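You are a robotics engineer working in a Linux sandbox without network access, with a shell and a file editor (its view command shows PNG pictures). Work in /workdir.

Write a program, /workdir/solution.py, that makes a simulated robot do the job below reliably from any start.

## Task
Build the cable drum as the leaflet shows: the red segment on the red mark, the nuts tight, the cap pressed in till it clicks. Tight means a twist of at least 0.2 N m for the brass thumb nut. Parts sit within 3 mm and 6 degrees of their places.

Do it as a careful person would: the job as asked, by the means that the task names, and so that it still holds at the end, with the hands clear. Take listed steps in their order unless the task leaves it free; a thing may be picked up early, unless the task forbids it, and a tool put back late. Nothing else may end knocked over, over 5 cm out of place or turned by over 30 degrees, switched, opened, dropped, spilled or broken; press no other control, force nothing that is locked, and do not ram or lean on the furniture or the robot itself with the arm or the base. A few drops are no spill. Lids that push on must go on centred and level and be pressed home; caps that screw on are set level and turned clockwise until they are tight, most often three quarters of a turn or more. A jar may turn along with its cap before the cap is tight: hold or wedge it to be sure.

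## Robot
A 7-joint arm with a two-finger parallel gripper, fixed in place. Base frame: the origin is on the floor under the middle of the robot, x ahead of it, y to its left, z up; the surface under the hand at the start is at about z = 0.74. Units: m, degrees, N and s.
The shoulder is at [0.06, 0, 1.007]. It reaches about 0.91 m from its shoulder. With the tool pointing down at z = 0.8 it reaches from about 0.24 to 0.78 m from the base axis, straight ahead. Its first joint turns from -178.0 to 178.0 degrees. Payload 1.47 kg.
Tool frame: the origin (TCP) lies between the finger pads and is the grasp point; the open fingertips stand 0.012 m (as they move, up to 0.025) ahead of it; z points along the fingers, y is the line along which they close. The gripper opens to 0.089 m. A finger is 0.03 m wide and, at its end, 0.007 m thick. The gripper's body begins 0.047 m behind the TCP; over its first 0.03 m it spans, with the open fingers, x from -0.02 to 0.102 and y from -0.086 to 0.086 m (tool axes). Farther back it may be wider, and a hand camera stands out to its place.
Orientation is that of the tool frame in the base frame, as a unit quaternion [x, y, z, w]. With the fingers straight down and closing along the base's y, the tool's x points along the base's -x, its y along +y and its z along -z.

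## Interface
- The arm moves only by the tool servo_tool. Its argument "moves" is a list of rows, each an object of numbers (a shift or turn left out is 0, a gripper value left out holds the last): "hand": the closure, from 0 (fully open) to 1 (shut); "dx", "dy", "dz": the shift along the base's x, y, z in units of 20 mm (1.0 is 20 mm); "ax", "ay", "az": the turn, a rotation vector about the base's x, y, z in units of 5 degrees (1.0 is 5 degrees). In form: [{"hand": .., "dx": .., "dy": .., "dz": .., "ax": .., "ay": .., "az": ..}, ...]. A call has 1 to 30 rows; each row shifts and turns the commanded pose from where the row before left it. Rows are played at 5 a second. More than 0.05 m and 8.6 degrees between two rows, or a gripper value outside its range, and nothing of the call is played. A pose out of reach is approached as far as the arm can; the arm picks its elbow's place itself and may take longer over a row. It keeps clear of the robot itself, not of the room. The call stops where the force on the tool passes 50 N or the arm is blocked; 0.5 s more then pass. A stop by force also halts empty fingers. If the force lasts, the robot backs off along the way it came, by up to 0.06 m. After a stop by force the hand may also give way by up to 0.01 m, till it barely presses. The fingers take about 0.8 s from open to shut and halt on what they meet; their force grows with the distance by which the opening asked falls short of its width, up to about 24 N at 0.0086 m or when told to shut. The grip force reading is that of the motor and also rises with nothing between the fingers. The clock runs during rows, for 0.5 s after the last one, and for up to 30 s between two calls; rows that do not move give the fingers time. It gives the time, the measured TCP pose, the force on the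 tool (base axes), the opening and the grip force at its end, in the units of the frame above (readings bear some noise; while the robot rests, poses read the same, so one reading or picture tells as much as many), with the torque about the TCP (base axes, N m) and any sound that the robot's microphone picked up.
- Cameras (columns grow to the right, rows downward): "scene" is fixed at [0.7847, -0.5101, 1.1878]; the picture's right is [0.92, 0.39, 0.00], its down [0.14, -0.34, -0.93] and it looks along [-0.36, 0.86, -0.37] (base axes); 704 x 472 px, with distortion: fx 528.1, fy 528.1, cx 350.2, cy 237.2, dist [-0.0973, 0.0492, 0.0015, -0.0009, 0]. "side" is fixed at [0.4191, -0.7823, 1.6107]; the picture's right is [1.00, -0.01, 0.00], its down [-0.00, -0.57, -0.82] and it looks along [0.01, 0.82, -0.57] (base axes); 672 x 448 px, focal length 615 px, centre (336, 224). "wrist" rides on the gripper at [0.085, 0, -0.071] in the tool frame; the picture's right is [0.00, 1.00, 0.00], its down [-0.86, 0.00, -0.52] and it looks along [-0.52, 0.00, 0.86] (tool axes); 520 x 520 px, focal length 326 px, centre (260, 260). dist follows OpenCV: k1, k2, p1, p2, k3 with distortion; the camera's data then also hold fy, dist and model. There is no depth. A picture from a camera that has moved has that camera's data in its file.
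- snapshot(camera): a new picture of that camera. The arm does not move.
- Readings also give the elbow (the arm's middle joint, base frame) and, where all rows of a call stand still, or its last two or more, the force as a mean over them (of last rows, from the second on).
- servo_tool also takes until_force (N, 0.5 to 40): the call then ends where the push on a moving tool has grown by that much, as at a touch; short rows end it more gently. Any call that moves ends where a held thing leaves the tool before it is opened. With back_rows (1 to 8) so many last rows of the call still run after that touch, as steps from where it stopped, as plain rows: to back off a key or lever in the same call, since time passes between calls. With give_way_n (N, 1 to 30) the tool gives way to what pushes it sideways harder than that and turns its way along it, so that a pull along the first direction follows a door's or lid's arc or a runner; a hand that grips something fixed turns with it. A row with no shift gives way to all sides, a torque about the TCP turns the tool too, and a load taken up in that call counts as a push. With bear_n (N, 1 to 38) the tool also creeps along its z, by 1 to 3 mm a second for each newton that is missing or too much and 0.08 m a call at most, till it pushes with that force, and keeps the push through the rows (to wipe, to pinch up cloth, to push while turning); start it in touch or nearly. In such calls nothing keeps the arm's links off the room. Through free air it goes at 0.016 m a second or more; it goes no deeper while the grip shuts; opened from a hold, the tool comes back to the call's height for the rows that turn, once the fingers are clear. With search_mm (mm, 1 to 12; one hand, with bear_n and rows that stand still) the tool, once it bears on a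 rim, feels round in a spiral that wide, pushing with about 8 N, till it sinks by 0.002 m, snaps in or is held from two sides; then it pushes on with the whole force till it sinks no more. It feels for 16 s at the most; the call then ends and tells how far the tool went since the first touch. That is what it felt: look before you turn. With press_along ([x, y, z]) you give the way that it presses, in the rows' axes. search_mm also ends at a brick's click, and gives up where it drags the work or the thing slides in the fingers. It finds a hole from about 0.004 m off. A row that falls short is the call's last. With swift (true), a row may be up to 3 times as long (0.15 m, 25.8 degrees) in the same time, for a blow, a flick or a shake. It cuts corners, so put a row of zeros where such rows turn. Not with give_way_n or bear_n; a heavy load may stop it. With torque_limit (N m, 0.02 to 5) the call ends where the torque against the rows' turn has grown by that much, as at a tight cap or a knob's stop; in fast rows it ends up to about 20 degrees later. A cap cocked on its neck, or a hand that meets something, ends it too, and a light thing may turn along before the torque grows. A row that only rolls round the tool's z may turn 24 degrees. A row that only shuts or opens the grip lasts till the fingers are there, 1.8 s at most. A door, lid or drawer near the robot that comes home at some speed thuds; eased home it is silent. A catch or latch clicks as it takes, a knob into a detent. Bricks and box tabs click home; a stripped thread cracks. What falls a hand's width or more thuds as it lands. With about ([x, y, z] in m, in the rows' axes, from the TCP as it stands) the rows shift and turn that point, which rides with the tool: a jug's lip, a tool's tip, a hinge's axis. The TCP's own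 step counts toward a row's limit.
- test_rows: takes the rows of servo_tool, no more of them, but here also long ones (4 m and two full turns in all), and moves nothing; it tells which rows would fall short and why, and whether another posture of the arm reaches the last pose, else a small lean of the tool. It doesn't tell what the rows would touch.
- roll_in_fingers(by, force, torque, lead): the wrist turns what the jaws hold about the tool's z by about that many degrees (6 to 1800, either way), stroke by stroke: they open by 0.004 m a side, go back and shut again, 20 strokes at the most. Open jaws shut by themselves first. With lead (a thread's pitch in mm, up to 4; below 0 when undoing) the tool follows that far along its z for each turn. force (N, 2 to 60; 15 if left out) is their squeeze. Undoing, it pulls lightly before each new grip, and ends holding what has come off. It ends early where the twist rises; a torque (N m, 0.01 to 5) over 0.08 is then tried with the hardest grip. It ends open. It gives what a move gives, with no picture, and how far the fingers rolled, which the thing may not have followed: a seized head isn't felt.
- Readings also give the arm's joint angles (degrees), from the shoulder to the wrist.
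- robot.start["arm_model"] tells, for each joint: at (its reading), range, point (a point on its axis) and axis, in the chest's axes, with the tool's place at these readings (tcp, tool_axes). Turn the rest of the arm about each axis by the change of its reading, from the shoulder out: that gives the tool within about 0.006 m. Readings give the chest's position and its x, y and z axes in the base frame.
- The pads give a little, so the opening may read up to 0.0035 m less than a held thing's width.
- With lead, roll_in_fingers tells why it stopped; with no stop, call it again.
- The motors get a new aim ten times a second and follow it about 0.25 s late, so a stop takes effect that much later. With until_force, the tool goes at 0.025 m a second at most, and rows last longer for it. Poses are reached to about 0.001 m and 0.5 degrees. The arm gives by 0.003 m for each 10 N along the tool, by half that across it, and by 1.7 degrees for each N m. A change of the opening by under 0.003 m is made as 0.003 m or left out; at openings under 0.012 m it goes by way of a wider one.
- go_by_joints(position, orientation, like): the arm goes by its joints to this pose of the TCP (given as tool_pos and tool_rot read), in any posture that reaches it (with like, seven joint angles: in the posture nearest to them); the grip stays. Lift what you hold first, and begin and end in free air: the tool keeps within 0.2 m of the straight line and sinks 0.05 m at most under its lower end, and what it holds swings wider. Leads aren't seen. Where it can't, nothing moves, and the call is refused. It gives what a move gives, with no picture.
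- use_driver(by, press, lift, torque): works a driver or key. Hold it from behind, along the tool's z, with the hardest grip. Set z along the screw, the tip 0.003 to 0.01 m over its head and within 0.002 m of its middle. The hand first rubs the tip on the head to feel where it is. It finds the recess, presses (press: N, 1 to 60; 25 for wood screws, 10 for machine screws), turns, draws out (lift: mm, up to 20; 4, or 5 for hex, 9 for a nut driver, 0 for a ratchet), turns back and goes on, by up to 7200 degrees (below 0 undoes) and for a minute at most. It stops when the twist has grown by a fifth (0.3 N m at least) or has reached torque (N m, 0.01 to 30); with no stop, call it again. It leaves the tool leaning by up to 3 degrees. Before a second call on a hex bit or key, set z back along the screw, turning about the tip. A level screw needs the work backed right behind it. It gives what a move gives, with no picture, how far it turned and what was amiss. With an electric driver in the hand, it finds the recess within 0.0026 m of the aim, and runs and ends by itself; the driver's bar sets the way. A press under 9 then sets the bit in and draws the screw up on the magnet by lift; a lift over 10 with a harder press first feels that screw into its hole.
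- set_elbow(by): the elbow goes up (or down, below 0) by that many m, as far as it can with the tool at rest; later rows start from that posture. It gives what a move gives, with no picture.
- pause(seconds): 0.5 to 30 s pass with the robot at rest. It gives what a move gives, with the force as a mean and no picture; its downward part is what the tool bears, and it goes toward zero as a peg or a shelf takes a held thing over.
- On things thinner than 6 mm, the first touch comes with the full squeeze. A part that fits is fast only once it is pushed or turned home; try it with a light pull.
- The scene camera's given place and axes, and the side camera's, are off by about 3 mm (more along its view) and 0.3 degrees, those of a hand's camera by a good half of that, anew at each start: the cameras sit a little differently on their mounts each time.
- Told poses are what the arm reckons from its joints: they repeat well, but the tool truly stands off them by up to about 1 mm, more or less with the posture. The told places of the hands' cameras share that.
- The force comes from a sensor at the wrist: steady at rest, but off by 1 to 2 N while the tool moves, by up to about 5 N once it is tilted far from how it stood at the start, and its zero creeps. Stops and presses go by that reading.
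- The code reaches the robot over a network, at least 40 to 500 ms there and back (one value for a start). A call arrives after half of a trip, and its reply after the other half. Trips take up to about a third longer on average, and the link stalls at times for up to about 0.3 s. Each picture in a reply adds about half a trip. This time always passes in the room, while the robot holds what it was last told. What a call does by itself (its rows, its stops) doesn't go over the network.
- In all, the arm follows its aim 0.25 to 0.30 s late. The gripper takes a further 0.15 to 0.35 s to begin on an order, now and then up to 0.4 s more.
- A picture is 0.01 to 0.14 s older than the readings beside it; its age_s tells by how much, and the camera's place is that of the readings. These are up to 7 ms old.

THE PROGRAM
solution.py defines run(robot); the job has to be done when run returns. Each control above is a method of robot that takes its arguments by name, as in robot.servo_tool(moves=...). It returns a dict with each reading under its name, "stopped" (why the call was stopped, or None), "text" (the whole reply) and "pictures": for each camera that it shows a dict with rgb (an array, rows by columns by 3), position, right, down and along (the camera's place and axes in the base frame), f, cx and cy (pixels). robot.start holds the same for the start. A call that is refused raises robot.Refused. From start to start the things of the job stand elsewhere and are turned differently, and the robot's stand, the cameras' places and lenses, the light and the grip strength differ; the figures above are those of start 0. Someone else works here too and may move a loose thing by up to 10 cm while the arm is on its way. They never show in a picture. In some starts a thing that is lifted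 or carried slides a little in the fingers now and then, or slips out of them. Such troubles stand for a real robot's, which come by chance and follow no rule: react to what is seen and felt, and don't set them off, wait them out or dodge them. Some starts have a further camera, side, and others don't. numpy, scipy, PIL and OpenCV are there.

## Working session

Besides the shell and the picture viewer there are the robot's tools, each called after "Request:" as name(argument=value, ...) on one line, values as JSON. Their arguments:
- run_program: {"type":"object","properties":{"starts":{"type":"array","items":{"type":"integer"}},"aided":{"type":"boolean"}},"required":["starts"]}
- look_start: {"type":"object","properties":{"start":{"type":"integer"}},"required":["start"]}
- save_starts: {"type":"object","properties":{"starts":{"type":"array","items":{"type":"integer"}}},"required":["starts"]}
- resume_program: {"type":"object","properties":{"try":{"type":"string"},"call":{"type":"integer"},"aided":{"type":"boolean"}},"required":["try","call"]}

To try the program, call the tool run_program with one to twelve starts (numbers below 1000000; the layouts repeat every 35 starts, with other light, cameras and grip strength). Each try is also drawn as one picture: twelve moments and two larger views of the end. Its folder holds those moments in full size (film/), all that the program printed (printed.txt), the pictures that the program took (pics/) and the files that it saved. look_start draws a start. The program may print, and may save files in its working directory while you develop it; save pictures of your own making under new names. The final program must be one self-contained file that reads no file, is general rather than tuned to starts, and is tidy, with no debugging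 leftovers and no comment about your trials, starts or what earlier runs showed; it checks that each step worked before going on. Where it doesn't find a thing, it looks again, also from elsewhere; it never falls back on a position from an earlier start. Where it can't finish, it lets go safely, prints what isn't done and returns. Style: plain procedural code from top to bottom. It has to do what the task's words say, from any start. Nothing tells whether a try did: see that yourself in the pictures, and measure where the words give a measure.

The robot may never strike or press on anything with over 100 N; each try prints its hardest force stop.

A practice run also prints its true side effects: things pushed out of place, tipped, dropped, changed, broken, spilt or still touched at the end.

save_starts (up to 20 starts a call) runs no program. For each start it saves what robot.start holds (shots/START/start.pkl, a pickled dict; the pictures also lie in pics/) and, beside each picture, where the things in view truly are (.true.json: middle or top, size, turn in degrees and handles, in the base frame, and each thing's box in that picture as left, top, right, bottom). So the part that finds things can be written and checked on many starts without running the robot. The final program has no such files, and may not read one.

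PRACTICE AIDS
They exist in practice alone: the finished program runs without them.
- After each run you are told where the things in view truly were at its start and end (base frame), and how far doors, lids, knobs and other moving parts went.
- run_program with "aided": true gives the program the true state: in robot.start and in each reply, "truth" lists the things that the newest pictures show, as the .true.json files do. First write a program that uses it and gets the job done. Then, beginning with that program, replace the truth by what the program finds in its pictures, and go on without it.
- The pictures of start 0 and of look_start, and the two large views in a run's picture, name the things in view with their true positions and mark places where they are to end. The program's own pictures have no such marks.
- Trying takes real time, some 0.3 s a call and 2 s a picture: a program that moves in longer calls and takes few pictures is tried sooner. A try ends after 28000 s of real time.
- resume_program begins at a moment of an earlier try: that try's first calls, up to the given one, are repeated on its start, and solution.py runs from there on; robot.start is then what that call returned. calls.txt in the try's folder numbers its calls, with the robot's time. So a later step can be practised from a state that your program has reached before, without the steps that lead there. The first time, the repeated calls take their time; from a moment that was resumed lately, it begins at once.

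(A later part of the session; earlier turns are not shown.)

```bash
cd /workdir && cat src/50_finding.py
```

```text
# ---------------------------------------------------------------- finding parts

GOOD_FIT, FAIR_FIT, POOR_FIT = 0.55, 0.35, 0.2
AT_REST, LEANING = (0.004, 0.004, 0.0003, 0.003, 0.003, 0.3), (0.003, 0.003, 0.001, 0.15, 0.15, 0.3)
LIKELY_LEANS = {"sleeve": (35, 81), "nut": (14, 90), "pin": (14, 81), "cap": (14, 90)}
LIFTS = (0, 0.012, 0.024)
CELL = 0.003
CELLS = np.mgrid[-0.6:0.6:CELL, -0.215:0.29:CELL, 0:1][..., 0].transpose(1, 2, 0)
SQUARE = np.mgrid[-1:1:19j, -1:1:19j, 0:1].reshape(3, -1).T


def template(view, kind, frame, blockers=None):
    """What a part at a pose should show, as a patch of edge grain and colour, with the pixel of its corner."""
    shape = MODELS[kind]
    points, tangents = outline(shape, frame, view["camera"][:3, 3])
    points, tangents = apply(frame, points), tangents @ frame[:3, :3].T
    pixels = np.clip(project(view, points), -200, 700)
    seen = np.ones(len(points), bool) if blockers is None else in_sight(view, points, blockers)
    corner = np.floor(pixels.min(0)).astype(int) - 8
    patch = np.zeros((*np.ceil(pixels.max(0) - corner).astype(int)[::-1] + 9, 3), np.float32)
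    x, y = (project(view, points + tangents * 1e-4) - pixels)[seen].T
    grain = np.c_[y * y - x * x, -2 * x * y] / (x * x + y * y + 1e-9)[:, None] / max(seen.sum(), 0.7 * len(seen))
    columns, rows = np.round(pixels[seen] - corner).astype(int).T
    np.add.at(patch[..., :2], (rows, columns), 0.5 * grain)
    body = np.zeros(patch.shape[:2], np.uint8)
    for piece in shape["pieces"]:
        corners = np.clip(project(view, apply(frame, piece)), -200, 700) - corner
        cv2.fillConvexPoly(body, cv2.convexHull(np.round(corners * 8).astype(np.int32)), 1, shift=3)
    around = cv2.dilate(body, np.ones((7, 7), np.uint8)) - body
    patch[..., 2] = 0.5 * (body / (body.sum() + 1) - around / (around.sum() + 1))
    return patch, corner


def evidence(job, view, kind, blur=0.6):
    """The maps of a view that templates are laid on; for a loose sleeve, with the other pale things blanked out."""
    maps = np.dstack([cv2.GaussianBlur(view["grain"], (0, 0), blur) * (0.7 + 0.4 * blur), tint(job, view, kind)]).astype(np.float32)
    if kind == "sleeve" and not job["held"]:
        pale = [apply(job["kit"], skin(LABEL, 1)), apply(job["leaflet"], LEAFLET["edges"][:, :3])]
        pale += [apply(part["pose"], piece) for part in job["parts"] if part["kind"] in SEGMENTS and not part["built"]
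                 for piece in MODELS["white"]["pieces"]]
        maps[cv2.dilate(silhouettes(view, pale), np.ones((3, 3), np.uint8)) > 0] = 0
    return maps


def window(image, corner, size):
    """A part of an image, filled up with zeros beyond its borders."""
    return cv2.warpAffine(image, np.c_[np.eye(2), -corner], (int(size[1]), int(size[0])), flags=cv2.INTER_NEAREST)


def qualities(job, views, kind, frames, blockers):
    """How well the views bear out a part at each pose, by its edges and its colour, from 0 to about 1."""
    result = np.zeros(len(frames))
    for view in views:
        image = evidence(job, view, kind)
        for index, frame in enumerate(frames):
            patch, corner = template(view, kind, frame, blockers)
            result[index] += (window(image, corner, patch.shape) * patch).sum() / len(views)
    return result


def rank_poses(job, views, kind, trials):
    """From trials of one rotation and many close places each, the best pose of each, the best first."""
    maps = [evidence(job, view, kind, min(0.0009 * view["focal"] / norm(trials[0][1][0] - view["camera"][:3, 3]), 2.5)) for view in views]
    ranked = []
    for rotation, places in trials:
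        middle, scores = places[len(places) // 2], 0
        for view, image in zip(views, maps):
            patch, corner = template(view, kind, pose(middle, rotation))
            shifts = project(view, places) - project(view, middle)
            margin = int(min(abs(shifts).max(), 100)) + 1
            response = cv2.matchTemplate(window(image, corner - margin, np.add(patch.shape, 2 * margin)), patch, cv2.TM_CCORR)
            scores += sample(response, shifts[:, None] + margin)[:, 0]
        ranked.append((scores.max(), pose(places[scores.argmax()], rotation)))
    return [frame for _, frame in sorted(ranked, key=lambda entry: -entry[0])]


def ground_height(job, points):
    """The height of the table, the board, the pin's block or the disc that lies under each point."""
    discs = [solid for solid in obstacles(job) if solid[0] == "disc" and solid[1][0] > 0.039 and solid[2] < 0.02]
    heights = np.full(points.shape[:-1], job["kit"][2, 3] + TABLE_TOP)
    for shape, size, height, frame in placed([BOARD, PIN_BLOCK], job["kit"]) + discs:
        x, y = np.moveaxis((points[..., :2] - frame[:2, 3]) @ frame[:2, :2], -1, 0)
        inside = (flat_distance(shape, size, x, y) < -0.0015) & ((size != PIN_BLOCK[1]) | (np.hypot(x, y) > 0.005))
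        heights = np.where(inside, np.maximum(heights, frame[2, 3] + height), heights)
    return heights


def resting_trials(job, kind, near, rotations, lift):
    """For each rotation, the places around a point where the part would lie on the ground, or that much above it."""
    floor = ground_height(job, np.mgrid[-0.1:0.1:201j, -0.1:0.1:201j, 0:1][..., 0].T + near).astype(np.float32)
    trials = []
    for rotation in rotations:
        hull, places = MODELS[kind]["edges"][::3, :3] @ rotation.T, SQUARE * 0.012 + near
        places[:, 2] = lift + (sample(floor, ((places - near)[:, None, :2] + hull[:, :2] + 0.1) / 0.001) - hull[:, 2]).max(1)
        trials.append((rotation, places))
    return trials


def attitudes(kind, bearing):
    """The ways a part may lie; for a segment, those whose length runs near a bearing."""
    if kind in SEGMENTS:
        tilts = [np.eye(3), *(about(X, angle) for angle in (-90, -25, 25, 90)), about(Y, -14), about(Y, 14)]
        return [about(Z, bearing + half + step) @ tilt for half in (0, 180) for step in range(-18, 19, 6) for tilt in tilts]
    rings = ((0, 1), (25, 8), (52, 18), (70, 20), (90, 24), (110, 20), (130, 14), (155, 8), (180, 1))
    return leanings(rings[:5] if kind == "sleeve" else rings)


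def search_part(job, views, kind, guess, blockers, lifts=(0,)):
    """Tries a part in many ways around a guessed pose and fits the best; gives (quality, pose)."""
    shape, best = MODELS[kind], (0, guess)
    wobbles = [np.eye(3)] + [about(polar(1, bearing), 9) for bearing in range(0, 360, 60)]
    for lift in lifts:
        ranked = rank_poses(job, views, kind, resting_trials(job, kind, guess[:3, 3], attitudes(kind, bearing_of(guess)), lift))
        level = [frame for frame in ranked if abs(frame[2, 2]) > 0.999][:2] + [frame for frame in ranked if abs(frame[2, 2]) < 0.001][:2]
        fits = [fit(views, shape, frame, blockers, (5, 3, 2, 2), LEANING if lift else AT_REST) for frame in level]
        finer = [wobble @ frame[:3, :3] for frame in ranked[:6] for wobble in wobbles]
        for frame in rank_poses(job, views, kind, resting_trials(job, kind, ranked[0][:3, 3], finer, lift))[:5] + [guess]:
            frame = fit(views, shape, frame, blockers, (6, 4, 3, 2, 2), LEANING)
            least, most = LIKELY_LEANS.get(kind, (0, 90))
            if lift or not level or least <= np.degrees(np.arccos(min(abs(frame[2, 2]), 1))) <= most:
                fits.append(frame)
        scores = qualities(job, views, kind, fits, blockers) - 0.03 * (np.arange(len(fits)) >= len(level)) - 0.05 * (lift > 0)
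        if scores.max() > best[0]:
            best = (scores.max(), fits[scores.argmax()])
        if best[0] > GOOD_FIT:
            break
    return best


def overlaps(job, kind, frame, without=None):
    """Whether a part at this pose would share its room with the leaflet, the hub or another part."""
    solids = [solid for solid in obstacles(job, without) if solid[0] != "box" and solid[1][0] > 0.007]
    inner = apply(frame, np.array([piece.mean(0) for piece in MODELS[kind]["pieces"]]))
    across, back, _ = apply(inverse(job["leaflet"]), inner).T
    return ((abs(across) < 0.21) & (back > (-0.006 if kind in SEGMENTS else 0.005))).any() or any(distance(solid, inner).min() < 0.002 for solid in solids)


def colour_map(job, views, kind):
    """For each cell of the table, how much the views agree that something of a part's colour stands on it."""
    cells = apply(job["kit"], CELLS).reshape(-1, 3)
    cells[:, 2] = ground_height(job, cells)
    table, solids, grey, result = placed([TABLE], job["kit"])[0], obstacles(job), HUES[kind] == HUES["white"], 0
    alike = placed([LABEL], job["kit"]) + placed(LEAFLET["solids"], job["leaflet"])
    alike += [solid for solid in solids if grey and solid[0] != "box" and 0.007 < solid[1][0] < 0.099]
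    for height in (0.008, 0.016, 0.024, 0.038):
        total, count = np.zeros(len(cells)), np.full(len(cells), 0.3)
        for view in views:
            eye, points = view["camera"][:3, 3], cells + Z * height
            behind = points + (points - eye) * (height / (eye[2] - points[:, 2:]))
            seen = in_sight(view, points, solids)
            seen[seen] = ~hidden(behind[seen], eye, alike, 0.002)
            if grey:
                seen[seen] = distance(table, behind[seen] * [1, 1, 0] + Z * table[3][2, 3]) < 0
            total[seen] += ndimage.map_coordinates(tint(job, view, kind), project(view, points[seen]).T[::-1], order=1)
            count[seen] += 1
        result = np.maximum(result, total / count)
    return result.reshape(CELLS.shape[:2]).astype(np.float32)


def likeliest_spot(kind, colours):
    """How well a colour map shows a part's footprint at best, with that cell and bearing."""
    x, y = np.mgrid[-18:19, -18:19] * CELL
    best = (0, None, None)
    for bearing in range(0, 180, 15) if kind in SEGMENTS else (0,):
        along, across = (x * vector[0] + y * vector[1] for vector in (polar(1, bearing), polar(1, bearing + 90)))
        footprint = (abs(along) < 0.041) & (abs(across) < 0.014) if kind in SEGMENTS else np.hypot(x, y) < MODELS[kind]["solids"][-1][1][0]
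        response = cv2.filter2D(colours, -1, (footprint / footprint.sum()).astype(np.float32))
        if response.max() > best[0]:
            best = (response.max(), CELLS[np.unravel_index(response.argmax(), response.shape)], bearing)
    return best


def views_of(views, point, blockers):
    """The few views that show a point best."""
    around = point + 0.008 * np.array([X, -X, Y, -Y])
    showing = [view for view in views if in_sight(view, around, blockers).mean() > 0.7]
    return sorted(showing, key=lambda view: norm(point - view["camera"][:3, 3]))[:3]


def candidates(job, views, kind, lifts):
    """Fits of a missing part at the likeliest spots of the table, as (quality, kind, pose)."""
    colours, found, blockers = colour_map(job, views, kind), [], obstacles(job)
    for _ in range(missing(job, kind) + 7):
        strength, cell, bearing = likeliest_spot(kind, colours)
        if strength < 0.12 or sum(entry[0] > GOOD_FIT for entry in found) >= missing(job, kind):
            break
        colours[norm(CELLS - cell, axis=2) < 0.016] = 0
        guess = job["kit"] @ pose(cell, about(Z, bearing))
        guess[2, 3] = ground_height(job, guess[:3, 3]) + 0.02
        showing = views_of(views, guess[:3, 3] + Z * 0.012, blockers)
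        if not showing:
            continue
        score, frame = search_part(job, showing, kind, guess, blockers, lifts)
        score -= 0.1 * sum(kind == other and norm(frame[:3, 3] - place) < 0.02 for other, place in job["decoys"])
        log("   seed", kind, round(strength, 2), mm(cell), [v.get("n") for v in showing], round(score, 2))  #D
        if score > POOR_FIT and not overlaps(job, kind, frame) and all(norm((frame - entry[2])[:3, 3]) > 0.012 for entry in found):
            found.append((score, kind, frame))
            for solid in placed(MODELS[kind]["solids"], frame):
                colours[distance(solid, apply(job["kit"], CELLS) * [1, 1, 0] + Z * frame[2, 3]) < 0.006] = 0
    return found


def missing(job, kind):
    return COUNTS[kind] - sum(part["kind"] == kind for part in job["parts"])


def find_parts(job, views, least, lifts=(0,)):
    """Adds what the views show of the missing parts to the known ones, the best fits first."""
    for kinds in (SEGMENTS, ("cap",), ("nut", "pin"), ("sleeve",)):
        found = [entry for kind in kinds if missing(job, kind) for entry in candidates(job, views, kind, lifts)]
        for score, kind, frame in sorted(found, key=lambda entry: -entry[0]):
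            if score > least and missing(job, kind) and not overlaps(job, kind, frame):
                job["parts"].append({"kind": kind, "pose": frame, "built": False, "tries": 0})
                log("  found", kind, round(score, 2), where(job, frame), off(kind, frame))  #D


def forget(job, part):
    job["parts"] = [other for other in job["parts"] if other is not part]


def doubt(job, part):
    """Takes a find for mistaken, so that the next search prefers another spot."""
    job["decoys"].append((part["kind"], part["pose"][:3, 3]))
    forget(job, part)


def forget_moved(job, views):
    """Drops the loose parts that the views should show and do not."""
    for part in job["parts"]:
        kind, frame, blockers = part["kind"], part["pose"], obstacles(job, part)
        body = apply(frame, np.vstack(MODELS[kind]["pieces"]) * 0.7 + Z * 0.001) if kind != "cheek" else None
        if part["built"] or body is None:
            continue
        showing = [view for view in views if norm((view["camera"] - frame)[:3, 3]) < 0.33 and in_sight(view, body, blockers).mean() > 0.8]
        if showing:
            score = qualities(job, showing, kind, [frame, fit(showing, MODELS[kind], frame, blockers, (3, 2), AT_REST)], blockers).max()
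            if score < (0.12 if kind == "sleeve" else 0.3):
                log("  gone", kind, round(score, 2), where(job, frame), [v["n"] for v in showing])  #D
                forget(job, part)


NEAR_SPOTS = [(-0.2, 0.03), (-0.36, 0.07), (-0.42, -0.07), (-0.3, -0.08), (-0.38, -0.2), (-0.25, -0.2), (-0.12, -0.2),
              (0.01, -0.2), (0.14, -0.2), (0.27, -0.19), (0.4, -0.17)]
FAR_SPOTS = [(0.5, -0.1), (0.45, 0.08), (0.3, 0.03), (0.13, 0.04), (0.05, -0.05), (-0.05, 0.03), (-0.13, -0.06), (-0.3, 0.17),
             (-0.47, 0.15), (-0.5, 0), (-0.48, -0.17)]


def survey(job, spots, height):
    """Views from above of spots of the bench, each round from another side."""
    set_hand(job, OPEN)
    wish = Z + polar(0.35, 140 * job["rounds"]) * (job["rounds"] > 0)
    return [view for spot in spots for view in look(job, apply(job["kit"], (*spot, 0)), height, wish, job["kit"][:3, 1])]


def all_missing(job):
    return sum(missing(job, kind) for kind in COUNTS)


def take_stock(job):
    """Looks over the bench, and farther and closer as long as parts are missing."""
    views = []
    for spots, height, least, lifts in ((NEAR_SPOTS, 0.25, 0.42, (0,)), (FAR_SPOTS, 0.26, POOR_FIT, LIFTS)):
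        views += survey(job, spots, height)
        forget_moved(job, views)
        find_parts(job, views, least, lifts)
        if not all_missing(job):
            break
    job["unfound"], job["rounds"] = all_missing(job), job["rounds"] + 1


def keep_track(job, views):
    """Checks the known parts against new views, and searches for those that have been moved or have fallen."""
    forget_moved(job, views)
    if all_missing(job) > job["unfound"]:
        find_parts(job, views, 0.5, (0, 0.012))
    if all_missing(job) > job["unfound"]:
        take_stock(job)
```

```bash
cd /workdir && cat src/60_grasps.py src/70_handling.py
```

```text
# ---------------------------------------------------------------- planning grasps

SEGMENT_SKIN = skin(MODELS["white"]["solids"][0], 0.003)


def symmetries(kind):
    """The turns that leave a part as it is."""
    spins = [about(Z, angle) for angle in range(0, 360, 15)] if kind in ROUND else [np.eye(3)]
    flips = [np.eye(3), about(Y, 180)] if kind in (*SEGMENTS, "sleeve") else [np.eye(3)]
    return np.array([pose(rotation=spin @ flip) for flip in flips for spin in spins])


def squared_up(kind, frame):
    """The same pose of a round part, spun so that its x axis is level."""
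    axis = frame[:3, 2]
    if kind not in ROUND or abs(axis[2]) > 0.999:
        return frame
    level = unit(np.cross(Z, axis))
    return pose(frame[:3, 3], np.c_[level, np.cross(axis, level), axis])


def make_hold(frame, width, tilt, aside, depth, cost):
    """Fingers that close along a frame's y on its origin, which lies aside of their middle and behind their tips."""
    tool = frame @ pose(rotation=tool_rotation(0, tilt)) @ pose((-aside, 0, depth - fingertip(width)))
    return {"tool": tool, "width": width, "tilt": tilt, "cost": cost, "tip": np.eye(4), "gaps": (0.016, 0.008)}


def skewed(hold, frame, axis, degrees):
    """The hold for fingers that come askew and wide open, so that closing them turns a segment about an axis of a frame."""
    rise = frame[:3, 2] * 0.012 * norm(np.cross(axis, Z)) * abs(np.sin(np.radians(degrees)))
    tip = shifted(frame @ pose(rotation=about(axis, degrees)) @ inverse(frame), rise)
    x, y, z = apply(inverse(tip @ hold["tool"]), SEGMENT_SKIN).T
    gap = round(2 * abs(y[(abs(x) < 0.016) & (z < 0.026)]).max(initial=0.012) - hold["width"], 3)
    return dict(hold, tip=tip, gaps=(gap + 0.012, gap + 0.007), cost=hold["cost"] + 3 + abs(degrees) / 5)


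def round_holds(width, low, high, tilts):
    """Holds across a cylinder, rated by how much of its length the pads touch."""
    holds, heights = [], np.arange(low, high, 0.0005)
    for tilt in tilts:
        for aside, depth in itertools.product((0,) if tilt % 180 == 0 else (-0.01, -0.005, 0, 0.005, 0.01), np.arange(-0.008, 0.0081, 0.002)):
            hold = make_hold(pose((0, 0, (low + high) / 2)), width, tilt, aside, depth, 0)
            x, _, z = apply(inverse(hold["tool"]), heights[:, None] * Z).T
            touch = ((abs(x) < 0.015) & (z < fingertip(width))).sum() * 0.0005
            if touch >= 0.0055:
                holds.append(dict(hold, cost=max(min(0.016, high - low) - touch, 0) * 120 + abs(aside) * 30 + abs(depth - 0.004) * 20))
    return holds


def end_holds(length, middle):
    """Holds of a round part by its two end faces."""
    frame = pose((0, 0, middle), np.c_[Y, Z, X])
    return [make_hold(frame, length, 0, aside, depth, 1.5 - depth * 100 + abs(aside) * 60)
            for aside in (0, -0.005, 0.005, -0.01, 0.01) for depth in (-0.002, 0.002, 0.005)]


def shank_holds():
    """Holds of the pin by the end of its shank, with its head clear of the fingers."""
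    head = spheres_on(MODELS["pin"]["solids"][-1:], 0.003, 0)[:, :3]
    return [dict(hold, cost=hold["cost"] + 2) for hold in round_holds(0.006, -0.0335, -0.0215, range(-170, 180, 20))
            if min(distance(solid, head).min() for solid in placed(finger_solids(0.006), hold["tool"])) > 0.002]


def segment_holds():
    """Holds across the rim of a segment, and across its flat faces for one that lies on its side."""
    holds, skews = [], (-32, -25, -18, -10, 10, 18, 25, 32)
    for angle, side, tilt in itertools.product((0, -7, 7, -14, 14), (0, 180), (0, -7, 7, -15, 15, -25, 25, 38)):
        frame = pose((0, -RIM_RADIUS, 0), about(Z, angle)) @ pose((0, RIM_RADIUS - 0.0008, 0), about(Z, side))
        upper_half = (-0.0023 - 0.015 * abs(np.sin(np.radians(tilt)))) / np.cos(np.radians(tilt))
        for depth in (0.005, 0, -0.004, upper_half):
            hold = make_hold(frame, 0.0236, tilt, 0, depth, abs(angle) / 16 + abs(tilt) / 30 + (0.005 - depth) * 100 + 2 * (depth < -0.005))
            holds += [hold] + [skewed(hold, frame, X, skew) for skew in skews if angle == 0 and depth >= 0]
            holds += [skewed(hold, frame, Z, skew) for skew in skews if abs(angle) != 7 and abs(tilt) > 20 and depth in (0, upper_half)]
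    for over, tilt, depth in itertools.product((-90, 90), (0, -15, 15, -30, 30, 45), (0.004, 0, -0.003)):
        frame = pose((0, -0.001, 0), about(X, over))
        hold = make_hold(frame, 0.024, tilt, 0, depth, 1 + abs(tilt) / 40 + (0.004 - depth) * 80)
        holds += [hold] + [skewed(hold, frame, axis, skew) for skew in skews for axis in (X, Z)]
    return holds


HOLDS = {
    "red": segment_holds(),
    "white": segment_holds(),
    "sleeve": round_holds(0.016, -0.012, 0.012, range(-90, 91, 10)) + end_holds(0.024, 0),
    "nut": round_holds(0.0254, -0.002, 0.008, range(-180, 180, 10)) + end_holds(0.016, 0),
    "pin": round_holds(0.018, -0.0075, 0.0075, range(-180, 180, 10)) + shank_holds() + end_holds(0.041, -0.013),
    "cap": round_holds(0.032, -0.005, 0.005, range(-180, 180, 10)) + end_holds(0.02, -0.005),
    "cheek": [make_hold(pose((0, 0, 0.0075), about(Z, spin)), 0.0456, tilt, 0, 0.0055 - 0.015 * abs(np.sin(np.radians(tilt))), abs(tilt) / 12)
              for spin in range(0, 360, 15) for tilt in (0, -8, 8, -15, 15)],
}
RELEASE_GAP = 0.007


def hand_corners(opening):
    """A few outermost points of the hand, for a first quick test of room."""
    corners = np.vstack([skin(solid, 1) for solid in finger_solids(opening)[:4] + finger_solids(opening)[-2:] + HAND_BODY])
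    return np.c_[corners, np.full(len(corners), 0.0005)]


def rough_costs(job, tools, width, solids):
    """A first cost of many tool poses: the arm's strain and the lean of the hand, infinite where it cannot be."""
    cost = np.where(tools[:, 2, 2] < -0.3, 1 + tools[:, 2, 2] + 2 * tools[:, 2, 1] ** 2 + shunning(job, tools), np.inf)
    usable = np.flatnonzero(np.isfinite(cost))
    for first in range(0, len(usable), 2000):
        batch = usable[first:first + 2000]
        batch = batch[clearance(tools[batch], hand_corners(width + RELEASE_GAP), np.zeros((len(batch), 0, 3)), solids) >= 0]
        free = cost[batch]
        cost[usable[first:first + 2000]] = np.inf
        if len(batch):
            cost[batch] = free + strain(*solve_arm(job, tools[batch])[:2])
    return cost


def approach_pose(tool):
    return tool @ pose((0, 0, -0.04))


def hand_cost(job, tool, width, gap, solids):
    """The cost of coming to a pose with open fingers, closing them there, and going up with a load, or the reverse."""
    way = [tool, tool @ pose((0, 0, -0.015)), approach_pose(tool)]
    opened = rate_poses(job, way, hand_spheres(width + gap), solids).max()
    if np.isinf(opened):
        return opened
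    return max(opened, rate_poses(job, [tool, shifted(tool, Z * 0.015), shifted(tool, Z * 0.035)], hand_spheres(width), solids).max())


def best_of(job, tools, costs, width, gaps, solids, count=6):
    """Of tool poses with rough costs, the cheapest that passes the full test, as (cost, index, gap)."""
    best = (np.inf, None, None)
    for index in np.argsort(costs)[:count]:
        for rank, gap in enumerate(gaps):
            if costs[index] + 0.5 * rank < best[0]:
                best = min(best, (costs[index] + 0.5 * rank + hand_cost(job, tools[index], width, gap, solids), index, gap), key=lambda entry: entry[0])
    return best


def plan_move(job, part, goals, holds):
    """The best way to take a part and bring it to one of the goals, given as (pose, cost); None if there is none."""
    kind, solids = part["kind"], obstacles(job, part)
    sources, (targets, target_costs) = squared_up(kind, part["pose"]) @ symmetries(kind), map(np.array, zip(*goals))
    options, plans = [], []
    for width in {hold["width"] for hold in holds}:
        group = [hold for hold in holds if hold["width"] == width]
        tools = np.array([sources @ hold["tip"] @ hold["tool"] for hold in group])
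        options += zip(group, tools, rough_costs(job, tools.reshape(-1, 4, 4), width, solids).reshape(len(group), -1))
    for hold, tools, costs in sorted(options, key=lambda option: option[0]["cost"] + option[2].min()):
        if hold["cost"] + costs.min() >= min([plan["cost"] - 0.3 for plan in plans], default=np.inf):
            break
        place_costs = target_costs + rough_costs(job, targets @ hold["tool"], hold["width"], solids)
        if hold["cost"] + costs.min() + place_costs.min() >= min([plan["cost"] - 0.3 for plan in plans], default=np.inf):
            continue
        pick_cost, source, gap = best_of(job, tools, costs, hold["width"], hold["gaps"], solids)
        if np.isfinite(pick_cost):
            place_cost, target, _ = best_of(job, targets @ hold["tool"], place_costs, hold["width"], (RELEASE_GAP,), solids)
            if np.isfinite(place_cost):
                plans.append({"cost": hold["cost"] + pick_cost + place_cost, "hold": hold, "gap": gap,
                              "source": sources[source], "target": targets[target]})
    return min(plans, key=lambda plan: plan["cost"], default=None)


def plan_placing(job, goals):
    """The best of the goals for the part as it sits in the hand, as the part's pose; None if there is none."""
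    solids, width = obstacles(job), round(job["reading"]["opening"], 3)
    targets, costs = map(np.array, zip(*goals))
    tools = targets @ inverse(job["grip"])
    costs = costs + rough_costs(job, tools, width, solids)
    costs += [angle_between(tool[:3, 0], tool_pose(job)[:3, 0]) / 400 for tool in tools]
    cost, index, _ = best_of(job, tools, costs, width, (RELEASE_GAP,), solids, 60)
    return targets[index] if np.isfinite(cost) else None


def free_spots(job, part, room):
    """A few places on the board or the table with room around them and within easy reach."""
    cells = CELLS[::4, ::4].reshape(-1, 3)
    points = apply(job["kit"], cells)
    board, table = (flat_distance("box", solid[1], *(cells - solid[3][:3, 3])[:, :2].T) for solid in (BOARD, TABLE))
    points[:, 2] = job["kit"][2, 3] + np.where(board < 0, 0, TABLE_TOP)
    space = np.min([distance(solid, points + Z * 0.012) for solid in obstacles(job, part) if solid[1] not in (BOARD[1], TABLE[1])], 0)
    reach = norm((points - job["arm"]["shoulder"])[:, :2], axis=1)
    cost = abs(reach - 0.48) * 6 + np.maximum(room + 0.04 - space, 0) * 30 + norm(points - part["pose"][:3, 3], axis=1)
    cost[(space < room) | (abs(board) < room * 0.7) | (table > -room - 0.015)] = np.inf
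    spots = []
    while len(spots) < 4 and np.isfinite(cost.min()):
        spots.append((points[cost.argmin()], cost.min() * 0.3))
        cost[norm(points - spots[-1][0], axis=1) < 0.07] = np.inf
    return spots


# For each kind, the tilts at which it may be let go, as (tilt it settles at, tilts), the most useful attitude first.
RESTS = {"red": [(0, (0,)), (0, (30, 40))], "white": [(0, (0,)), (0, (30, 40))], "cheek": [(0, (0,))],
         "sleeve": [(0, (0, 15)), (90, (90, 70))], "nut": [(0, (0, 12, 24)), (90, (90, 102, 55))],
         "cap": [(0, (0, 12, 24)), (90, (80, 100))], "pin": [(90, (90, 75, 105, 60, 120))]}


def resting_goals(job, part, settled, tilts):
    """Goals that set a part down at free spots, or let it go just over them; a lying part points away from the robot."""
    kind, goals = part["kind"], []
    if kind == "cheek":
        return [(job["kit"] @ CHEEK_REST @ pose(rotation=about(Z, yaw)), 0) for yaw in range(0, 360, 30)]
    for spot, cost in free_spots(job, part, 0.055 if kind in SEGMENTS else 0.035):
        inward = (job["arm"]["shoulder"] - spot) * [1, 1, 0]
        for yaw, tilt in itertools.product(range(0, 360, 20), {side * tilt for tilt in tilts for side in (-1, 1)}):
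            rotation = about(Z, yaw) @ about(X if kind in SEGMENTS else Y, tilt)
            awkward = abs(abs(tilt) - settled) / 20 + (angle_between(rotation[:, 2] * [1, 1, 0], inward) / 90 if settled else 0)
            lowest = (MODELS[kind]["edges"][:, :3] @ rotation[2]).min()
            goals += [(pose(spot + Z * (gap - lowest), rotation), cost + awkward + gap * 250) for gap in (0, 0.003, 0.007)]
    return goals


def plan_aside(job, part):
    """The best way to lay a part down elsewhere, upright or a step nearer to that, with the goals that it chose from."""
    best = (np.inf, None, None)
    for rank, rest in enumerate(RESTS[part["kind"]]):
        goals = resting_goals(job, part, *rest)
        plan = plan_move(job, part, goals, HOLDS[part["kind"]]) if best[0] > 4 * rank + 1 else None
        if plan: log(" aside plan", (round(float(plan["cost"]), 2), show_hold(plan["hold"]), where(job, plan["target"])))  #D
        if plan and plan["cost"] + 4 * rank < best[0]:
            best = (plan["cost"] + 4 * rank, plan, goals)
    return best[1:]


# ---------------------------------------------------------------- taking and setting down

def look_around(job, target, away, without=None):
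    """Two views of a point: from above, and from the side."""
    outward = unit((target - job["arm"]["shoulder"]) * [1, 1, 0])
    set_hand(job, OPEN)
    return (look(job, target, away, Z, outward, without)
            + look(job, target, away, unit(Z + 0.7 * np.cross(outward, Z)), about(Z, -50) @ outward, without))


def inspect(job, part):
    """Looks closely at a loose part and what lies around it; tells whether it is there, with its pose renewed."""
    kind, blockers = part["kind"], obstacles(job, part)
    away = {"cheek": 0.29, "red": 0.19, "white": 0.19}.get(kind, 0.15)
    views = look_around(job, part["pose"][:3, 3], away, None if kind == "cheek" else part)
    if not views:
        return False
    if kind == "cheek":
        score, frame = search_cheek(job, views, part["pose"], blockers)
    else:
        score, frame = search_part(job, views, kind, part["pose"], blockers, LIFTS)
        if score < GOOD_FIT and norm((frame - part["pose"])[:2, 3]) > 0.006:
            score, frame = max((score, frame), search_part(job, views, kind, frame, blockers, LIFTS), key=lambda entry: entry[0])
    log(" inspect", kind, [v["n"] for v in views], round(score, 2), where(job, frame), "moved", mm(frame[:3, 3] - part["pose"][:3, 3]), off(kind, frame))  #D
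    there = score > GOOD_FIT if kind == "cheek" else score > FAIR_FIT and not overlaps(job, kind, frame, part)
    if there or kind == "cheek":
        part["pose"], part["sure"] = frame, kind == "cheek" or score > GOOD_FIT
    else:
        doubt(job, part)
    keep_track(job, views)
    return there and any(other is part for other in job["parts"])


def take(job, part, plan):
    """Grips a part as planned, after a last look at it, and lifts it; tells whether it is in the hand."""
    kind, hold, blockers = part["kind"], plan["hold"], obstacles(job, part)
    set_hand(job, hold["width"] + plan["gap"])
    if not travel(job, approach_pose(plan["source"] @ hold["tip"] @ hold["tool"])):
        return False
    view = take_view(job)
    frame = fit([view], MODELS[kind], plan["source"], blockers, (5, 3, 2), (0.001, 0.001, 0.0001, 0.002, 0.002, 0.01))
    score = edge_quality([view], MODELS[kind], frame, blockers)
    log(" last look", view["n"], round(score, 2), mm(difference(frame, plan["source"])), off(kind, plan["source"]))  #D
    if score < (0.25 if kind in ROUND else 0.4):
        if not part["sure"]:
            doubt(job, part)
        return False
    frame = frame @ hold["tip"]
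    goal = frame @ hold["tool"]
    arrived = glide(job, goal @ pose((0, 0, -0.004)), 0.004, 0, until_force=6) and glide(job, goal, 0.002, 1, until_force=6)
    if not arrived and norm(difference(goal, tool_pose(job))[:3]) > 0.003:
        log(" blocked", mm(difference(goal, tool_pose(job))))  #D
        glide(job, approach_pose(goal))
        job["shunned"].append(goal)
        return False
    set_hand(job, 0)
    log(" gripped", job["reading"]["opening"], mm(difference(goal, tool_pose(job))), job["reading"]["wrist_force"])  #D
    job["held"], job["grip"] = part, inverse(tool_pose(job)) @ frame
    job["grip"][1, 3] = inverse(hold["tool"])[1, 3]
    if not -0.003 < job["reading"]["opening"] - hold["width"] < hold["gaps"][1] - 0.005:
        let_go(job, max(job["reading"]["opening"], hold["width"]))
        job["shunned"].append(goal)
        return False
    glide(job, shifted(tool_pose(job), Z * (0.035 if frame[2, 3] > job["kit"][2, 3] + 0.003 else 0.02)), 0.012)
    return not has_dropped(job)


def let_go(job, width):
    """Opens the fingers a little and draws them back."""
    job["held"]["pose"], job["held"] = tool_pose(job) @ job["grip"], None
    set_hand(job, width + RELEASE_GAP)
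    glide(job, approach_pose(tool_pose(job)), 0.008)


def recover_dropped(job):
    """Searches for the part that has left the fingers, first where it fell."""
    log(" DROPPED", where(job, tool_pose(job)))  #D
    part, job["held"] = job["held"], None
    spot = np.r_[(tool_pose(job) @ job["grip"])[:2, 3], job["kit"][2, 3] + 0.02]
    part["pose"] = pose(spot)
    if part["kind"] != "cheek":
        forget(job, part)
    glide(job, raised(job, tool_pose(job), 0.18))
    if part["kind"] == "cheek":
        inspect(job, part)
    else:
        keep_track(job, look_around(job, spot, 0.26))


def measure_grip(job, view, slid=False):
    """Renews where the part sits between the fingers, where it may have slid; tells whether that was found."""
    kind, blockers, tool = job["held"]["kind"], obstacles(job), view["tool"]
    shape, expected, axes = MODELS[kind], view["tool"] @ job["grip"], view["tool"][:3, :3]
    frame = fit([view], shape, expected, blockers, (5, 3, 2, 2), (0.001, 0.001, 0.0002, 0.005, 0.01, 0.005), axes)
    score = edge_quality([view], shape, frame, blockers)
    log("  grip", view["n"], round(score, 2), mm(difference(inverse(tool) @ frame, job["grip"])), off(kind, expected, axes))  #D
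    slid = slid or norm((frame - expected)[:3, 3]) > 0.0015
    if slid or score < 0.6:
        best, places = 0 if slid else score + 0.05, expected[:3, 3] + SQUARE[:, [0, 2, 1]] @ axes.T * 0.01
        ranked = rank_poses(job, [view], kind, [(about(axes[:, 1], angle) @ expected[:3, :3], places) for angle in range(-28, 29, 4)])
        straight = rank_poses(job, [view], kind, [(expected[:3, :3], places)])
        for other in [expected] + straight + ranked[:4]:
            other = fit([view], shape, other, blockers, (8, 5, 3, 2, 2, 2), (0.004, 0.001, 0.004, 0.01, 0.02, 0.02), axes)
            slide, other_score = difference(other, expected), edge_quality([view], shape, other, blockers)
            merit = other_score - 10 * norm(slide[:3]) - (0.9 if kind in ROUND else 0.35) * norm(slide[3:])
            if merit > best:
                best, score, frame, slid = merit, other_score, other, True
        if slid: log("  slid", view["n"], round(score, 2), mm(difference(inverse(tool) @ frame, job["grip"])), off(kind, frame, axes))  #D
    if score > 0.25:
        job["grip"] = inverse(tool) @ frame
    return score > 0.25


def tool_for(job, target):
    """The tool pose that puts the held part at a pose, leaving a round part's spin as it falls."""
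    if job["held"]["kind"] in ROUND:
        held = tool_pose(job) @ job["grip"]
        target = pose(target[:3, 3], swing(held[:3, 2], target[:3, 2]) @ held[:3, :3])
    return target @ inverse(job["grip"])


def carry(job, goals, level=0.0, exact=False):
    """Brings the held part over the best of the goals, at least to a level, and measures its grip; gives that goal and the view."""
    for _ in range(3):
        target = plan_placing(job, goals)
        if target is None or not travel(job, shifted(target, Z * max(level - target[2, 3], 0.015)) @ inverse(job["grip"])) or has_dropped(job):
            log("  carry failed", target is None)  #D
            break
        view, before = take_view(job), job["grip"]
        if not measure_grip(job, view) and exact:
            break
        change = difference(job["grip"], before)
        if norm(change[:3]) < 0.003 and norm(change[3:]) < 0.06:
            return target, view
    return None, None


def set_down(job, goals):
    """Carries the held part to one of the places of rest and leaves it there; tells whether it got there."""
    target, _ = carry(job, goals)
    if target is None:
        return False
    glide(job, tool_for(job, target), 0.003, 1, until_force=5)
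    if not has_dropped(job):
        let_go(job, job["reading"]["opening"])
    return not job["held"]


def move_aside(job, part):
    """Brings a part that cannot be built in as it lies to a free spot; tells whether it got there."""
    plan, goals = plan_aside(job, part)
    return plan is not None and take(job, part, plan) and set_down(job, goals)


def empty_hand(job):
    """Leaves the hand empty after a step that went wrong, with every part's place known."""
    for rest in RESTS[job["held"]["kind"]] if job["held"] else []:
        if job["held"] and not has_dropped(job):
            set_down(job, resting_goals(job, job["held"], *rest))
    if job["held"] and not has_dropped(job):
        glide(job, shifted(tool_pose(job), -Z * 0.25), 0.004, until_force=5)
    if has_dropped(job):
        recover_dropped(job)
    elif job["held"]:
        let_go(job, job["reading"]["opening"])
```

```bash
cd /workdir && cat src/80_job.py
```

```text
# ---------------------------------------------------------------- building

SEATS = ([("red", pose(polar(RIM_RADIUS, RED_SLOT, RIM_TOP - 0.012), about(Z, RED_SLOT - 90)))]
         + [("white", pose(polar(RIM_RADIUS, slot, RIM_TOP - 0.012), about(Z, slot - 90))) for slot in WHITE_SLOTS]
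         + [("sleeve", pose(stud + Z * (RIM_TOP - 0.012))) for stud in STUDS] + [("cheek", pose(Z * CHEEK_TOP))]
         + [("nut", pose(stud + Z * (CHEEK_TOP + 0.008))) for stud in STUDS[::-1]]
         + [("pin", pose(ANCHOR + Z * (CHEEK_TOP + 0.0075))), ("cap", pose(Z * (TUBE_TOP + 0.005)))])
ENTRY = {"red": 0.024, "white": 0.024, "sleeve": 0.046, "cheek": 0.0305, "nut": 0.017, "pin": 0.026, "cap": 0.01}
STAYS_PROUD = {"sleeve": 0.028, "nut": 0.011, "pin": 0.016, "cap": 0.004}
TAPS = MM * np.array([(0, 0), (-1.2, 0), (1.2, 0), (-2.4, 0), (2.4, 0), (-0.6, 1.2), (-0.6, -1.2)])
PITCH, TIGHT, NUT_OPENING = 0.00125, 0.2, 0.034


def the_cheek(job):
    return next(part for part in job["parts"] if part["kind"] == "cheek")


def built_solids(job, without=None):
    return [solid for part in job["parts"] if part["built"] and part is not without for solid in placed(MODELS[part["kind"]]["solids"], part["pose"])]


def follow_drum(job):
    """Measures the drum anew, in case the board has been pushed."""
    views, covers = look_around(job, apply(job["kit"], Z * RIM_TOP), 0.24), built_solids(job)
    if not views:
        return
    frame = fit(views, HUB, job["kit"], covers, (14, 10, 7, 5, 3, 2), (0.01, 0.01, 1e-5, 1e-5, 1e-5, 0.1))
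    log(" drum", mm(difference(frame, job["kit"])), edge_quality(views, HUB, frame, covers), edge_quality(views, HUB, job["kit"], covers))  #D
    if edge_quality(views, HUB, frame, covers) > edge_quality(views, HUB, job["kit"], covers) + 0.1:
        for part in job["parts"]:
            part["pose"] = frame @ inverse(job["kit"]) @ part["pose"] if part["built"] else part["pose"]
        job["kit"] = frame


def anchor_seat(job, seat):
    """The pin's seat, midway between the segment's hole and that of the cheek, which turns a little with the nuts."""
    cheek, views = the_cheek(job), look_around(job, seat[:3, 3], 0.16)
    if views:
        cheek["pose"] = fit(views, MODELS["cheek"], cheek["pose"], obstacles(job, cheek), (6, 4, 3, 2), (0.002, 0.002, 0.0002, 1e-4, 1e-4, 0.03))
    log("anchor", where(job, cheek["pose"]), mm((apply(cheek["pose"], ANCHOR) - seat[:3, 3]) @ job["kit"][:3, :3]))  #D
    return shifted(seat, (apply(cheek["pose"], ANCHOR) - seat[:3, 3]) * [0.5, 0.5, 0])


def sighted(job, view, target):
    """The target as this view of the drum shows it, which takes out the arm's own error at this posture."""
    own = the_cheek(job) if job["held"]["kind"] == "pin" else None
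    shape, frame = (MODELS["cheek"], own["pose"]) if own else (HUB, job["kit"])
    covers = built_solids(job, own) + placed(MODELS[job["held"]["kind"]]["solids"], view["tool"] @ job["grip"])
    return fit([view], shape, frame, covers, (4, 3, 2), (0.0003, 0.0003, 0.00005, 1e-4, 1e-4, 0.001)) @ inverse(frame) @ target


def tap_in(job, goal, taps, allowed):
    """Lowers the tool to a goal, and a little aside of it each time the part lands on a rim; tells whether it got down."""
    side, top = unit(goal[:3, 1] * [1, 1, 0]), tool_pose(job)[2, 3] - goal[2, 3]
    for ahead, aside in taps:
        aim = shifted(goal, np.cross(Z, side) * ahead + side * aside)
        glide(job, shifted(aim, Z * top), 0.004, 0)
        follow(job, [shifted(aim, Z * height) for height in np.linspace(top, -0.002, int(top / 0.0025) + 3)], 1, until_force=8)
        height = tool_pose(job)[2, 3] - goal[2, 3]
        log("  lowered", mm(difference(tool_pose(job), goal)), job["reading"]["wrist_force"])  #D
        if has_dropped(job) or height < allowed:
            return not has_dropped(job)
        top = min(top, height + 0.004)
    return False


def lower_in(job, seat, target, view):
    """Lowers the held part onto its pins, stud or hole, aiming anew when it does not go in; tells whether it went in."""
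    allowed, start = max(0.003, STAYS_PROUD.get(job["held"]["kind"], 0) - (target - seat)[2, 3]), tool_pose(job)[2, 3]
    for attempt, count in enumerate((1, 3, len(TAPS), len(TAPS))):
        goal = tool_for(job, sighted(job, view, target))
        if tap_in(job, goal, TAPS[:count], allowed):
            return True
        if has_dropped(job):
            break
        glide(job, shifted(goal, Z * (start - goal[2, 3])), 0.006)
        view = take_view(job)
        if has_dropped(job) or not measure_grip(job, view, slid=attempt == 2):
            break
    return False


def shows_seated(job, views, part, seat):
    """Whether the views show a part in its seat."""
    if not views:
        return False
    shape, blockers = MODELS[part["kind"]], obstacles(job, part)
    frame = fit(views, shape, seat, blockers, (4, 3, 2), (0.001, 0.001, 0.0003, 0.005, 0.005, 0.01))
    score = edge_quality(views, shape, frame, blockers)
    log("  seated", [view["n"] for view in views], round(score, 2), mm(difference(frame, seat)), off(part["kind"], seat))  #D
    return score > 0.3 and norm((frame - seat)[:3, 3]) < 0.002


def seat_goals(kind, seat):
    """The seat, and places part of the way down from which a sleeve, the pin, or a segment held leaning drops home."""
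    if kind in SEGMENTS:
        pivot = pose((0, -0.004, -0.012))
        return [(seat, 0)] + [(seat @ shifted(pivot, Z * 0.007) @ pose(rotation=about(X, lean)) @ inverse(pivot), 1 + lean ** 2 / 12) for lean in (0, 2, 4, 6)]
    heights = {"sleeve": (0, 0.012, 0.024), "pin": (0, 0.006, 0.012)}.get(kind, (0,))
    return [(seat @ pose(Z * height, about(Z, spin)), height * 50) for height in heights for spin in (range(0, 360, 15) if kind in ROUND else (0,))]


def upright_at(job, fingertips, opening):
    """The tool pose that points straight down, turned as it is now, with the fingertips at a point."""
    axes = tool_pose(job)[:3, :3]
    return pose(fingertips + Z * fingertip(opening), swing(axes[:, 2], -Z) @ axes)


def roll_rows(degrees):
    """Rows that roll the upright tool clockwise and down along the thread, or back if the angle is below 0."""
    count = int(abs(degrees) / 23) + 1
    return [{"az": -degrees / count / 5, "dz": -max(degrees, 0) / count / 360 * PITCH / 0.02}] * count


def wind_back(job, fingertips, degrees):
    """Opens the fingers round the nut, centres them on it once the arm is free of load, and rolls the wrist back."""
    set_hand(job, NUT_OPENING)
    centring = rows_along(tool_pose(job), sweep(tool_pose(job), upright_at(job, fingertips, 0.0254), 0.004))
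    command(job, "servo_tool", moves=centring + roll_rows(-degrees) + [{}])


def twist_felt(job, fingertips):
    """Turns the nut on in small steps with the hardest grip; gives the greatest twist that the wrist felt."""
    wind_back(job, fingertips, 40)
    zero, twist = job["reading"]["torque"][2], 0
    set_hand(job, 0)
    for _ in range(13):
        twist = max(twist, command(job, "servo_tool", moves=roll_rows(3))["torque"][2] - zero)
        if twist > 1.2 * TIGHT:
            break
    log("  twist", round(twist, 2), job["reading"]["grasp_force"])  #D
    return twist


def tighten(job, seat):
    """Runs a nut down its stud stroke by stroke and twists it fast; tells whether it is tight."""
    fingertips = np.r_[(tool_pose(job) @ job["grip"])[:2, 3], seat[2, 3] + 0.0022]
    for stroke in range(16):
        wind_back(job, fingertips, max(job["reading"]["joint angles"][6] + 135, 0))
        stopped = command(job, "servo_tool", moves=[{"hand": 1}] + roll_rows(270), torque_limit=0.12)["stopped"]
        if (stopped or stroke > 9) and twist_felt(job, fingertips) > 1.04 * TIGHT:
            return True
    return False


def press_down(job, point):
    """Pushes with the shut fingertips down to a point, as far as a gentle force takes them."""
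    set_hand(job, 0)
    goal = upright_at(job, point, 0)
    if travel(job, shifted(goal, Z * 0.03)):
        glide(job, goal, 0.002, until_force=10)
        glide(job, shifted(goal, Z * 0.04), 0.008)
    set_hand(job, 0.05)


def press_cap(job, seat):
    """Presses the cap with the shut fingertips, harder each time, until it clicks; tells whether it did."""
    set_hand(job, 0)
    top = upright_at(job, seat[:3, 3] + Z * 0.005, 0)
    for options in ({"bear_n": 25}, {"bear_n": 38, "give_way_n": 4}, {"bear_n": 38}):
        glide(job, shifted(top, Z * 0.008), 0.008)
        glide(job, top, 0.003, until_force=4)
        command(job, "servo_tool", moves=[{}] * 15, **options)
        if job["clicked"]:
            break
    else:
        glide(job, shifted(top, -Z * 0.01), 0.002, 0, until_force=8)
    glide(job, shifted(top, Z * 0.04), 0.008)
    set_hand(job, 0.05)
    return job["clicked"]


def is_seated(job, part, seat):
    """Whether a part is seen in its seat, from where the hand is or else on a closer look."""
    return shows_seated(job, [take_view(job)], part, seat) or shows_seated(job, look_around(job, seat[:3, 3], 0.16), part, seat)


def build_in(job, seat):
    """Carries the held part to its seat and puts it home; tells whether it is there."""
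    part, kind = job["held"], job["held"]["kind"]
    job["clicked"] = False
    target, view = carry(job, seat_goals(kind, seat), seat[2, 3] + ENTRY[kind] + 0.005, exact=True)
    if target is None or not lower_in(job, seat, target, view):
        return False
    width = job["reading"]["opening"]
    fast = kind == "nut" and tighten(job, seat)
    let_go(job, width)
    fast = fast or (kind == "cap" and press_cap(job, seat))
    seated = is_seated(job, part, seat)
    if not seated and kind in (*SEGMENTS, "pin"):
        press_down(job, seat[:3, 3] + Z * MODELS[kind]["edges"][:, 2].max())
        seated = is_seated(job, part, seat)
    if fast or seated:
        part["pose"], part["built"] = seat, True
    if fast and not seated:
        job["amiss"].append(f"the {NAMES[kind]} is fast but was not seen in its seat")
    if seated and not fast and kind in ("nut", "cap"):
        job["amiss"].append(f"the {NAMES[kind]} " + ("is not tight" if kind == "nut" else "has not clicked"))
    return part["built"]


def fitting_holds(kind):
    """The holds with which a part can be built in; those that bring the camera too low to see the seat cost more."""
    holds = [hold for hold in HOLDS[kind] if abs(hold["tool"][2, 1]) < 0.1 and hold["width"] > 0.01 and np.allclose(hold["tip"], np.eye(4))]
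    return [dict(hold, cost=hold["cost"] + max(-hold["tilt"] - 25, 0) / 15) for hold in holds if hold["tilt"] == 0 or kind not in ("nut", "cap")]


def next_part(job, kind):
    """The loose part of a kind to try next: first one that lies on the drum, else the least tried; None if none is found."""
    for last_look in (False, False, True):
        loose = [part for part in job["parts"] if part["kind"] == kind and not part["built"]]
        if loose or last_look:
            return min(loose, key=lambda part: part["tries"] - 3 * (norm((part["pose"] - job["kit"])[:2, 3]) < 0.105), default=None)
        take_stock(job)


def do_step(job, kind, place):
    """Builds in one part of a kind at its place in the kit; tells whether that worked."""
    for _ in range(12):
        seat = anchor_seat(job, job["kit"] @ place) if kind == "pin" else job["kit"] @ place
        part = next_part(job, kind)
        if part is None:
            break
        part["tries"] += 1
        if not inspect(job, part):
            continue
        plan = plan_move(job, part, seat_goals(kind, seat), fitting_holds(kind))
        log(" plan", plan and (round(float(plan["cost"]), 2), show_hold(plan["hold"]), where(job, plan["target"] @ plan["hold"]["tool"])))  #D
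        taken = plan is not None and take(job, part, plan)
        if taken and build_in(job, seat):
            return True
        if not plan and move_aside(job, part):
            part["tries"] -= 0.7
        elif not plan and not job["held"] and not part["sure"]:
            doubt(job, part)
        missed = taken and not has_dropped(job)
        empty_hand(job)
        if missed:
            follow_drum(job)
    return False


def measure_kit(job, far_views):
    """Guesses the kit's pose from far views and measures it from close by; tells whether the hub was there."""
    job["kit"], job["mount"] = guess_kit(far_views), np.eye(4)
    job["leaflet"] = job["kit"] @ LEAFLET_PLACE
    job["parts"] = [{"kind": "cheek", "pose": job["kit"] @ CHEEK_REST, "built": False, "tries": 0}]
    hub, (right, back, _) = apply(job["kit"], Z * 0.04), job["kit"][:3, :3].T
    views = look(job, hub, 0.27, Z, back)
    if not views:
        return False
    job["kit"] = fit(views, LAYOUT, job["kit"], [], (20, 14, 8, 5, 3), (0.01, 0.01, 0.001, 1e-4, 1e-4, 0.1))
    for away, wish, heading in ((0.2, right + 1.5 * Z, right), (0.17, back + 3 * Z, back), (0.2, 1.5 * Z - right, -right)):
        views += look(job, hub, away, wish, heading)
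    score = calibrate(job, views)
    log("kit", round(score, 2), job["kit"][:3, 3] * 1e3, mm(difference(job["mount"], np.eye(4))))  #D
    job["parts"][0]["pose"], job["leaflet"] = job["kit"] @ CHEEK_REST, find_leaflet(job, far_views + views)
    log("leaflet", where(job, job["leaflet"]))  #D
    measure_wood(job, views)
    return score > 0.5


def locate_kit(job):
    """Finds the kit, with further views from the hand's first place if need be; tells whether it was found."""
    views, first_place = [make_view(job, picture) for picture in job["robot"].start["pictures"].values()], tool_pose(job)
    for heading in (0, 60, 120):
        if measure_kit(job, views):
            return True
        if travel(job, pose(first_place[:3, 3], tool_rotation(heading, 40))):
            views.append(take_view(job))
    return measure_kit(job, views)


def build(job):
    """Goes through the leaflet's steps, and stops at one that fails."""
    for index, (kind, place) in enumerate(SEATS):
        if index < sum(part["built"] for part in job["parts"]): continue  #D
        log("STEP", kind, round(time.process_time()))  #D
        if not do_step(job, kind, place):
            job["amiss"].append("still to be built in: " + ", ".join(NAMES[kind] for kind, _ in SEATS[index:]))
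            return


def run(robot):
    LOG["file"] = open("log.txt", "w")  #D
    start = robot.start
    job = {"robot": robot, "reading": start, "arm": arm_sizes(start), "parts": [], "held": None, "mount": np.eye(4),
           "decoys": [], "shunned": [], "rounds": 0, "clicked": False, "amiss": []}
    job["camera_on_tool"] = inverse(tool_pose(job)) @ camera_pose(start["pictures"]["wrist"])
    if not locate_kit(job):
        print("Not done: the drum's hub was not found, so nothing is built.")
        return
    take_stock(job)
    build(job)
    glide(job, raised(job, tool_pose(job), 0.2))
    print("Not done: " + "; ".join(job["amiss"]) + "." if job["amiss"] else "The drum is built.")
```

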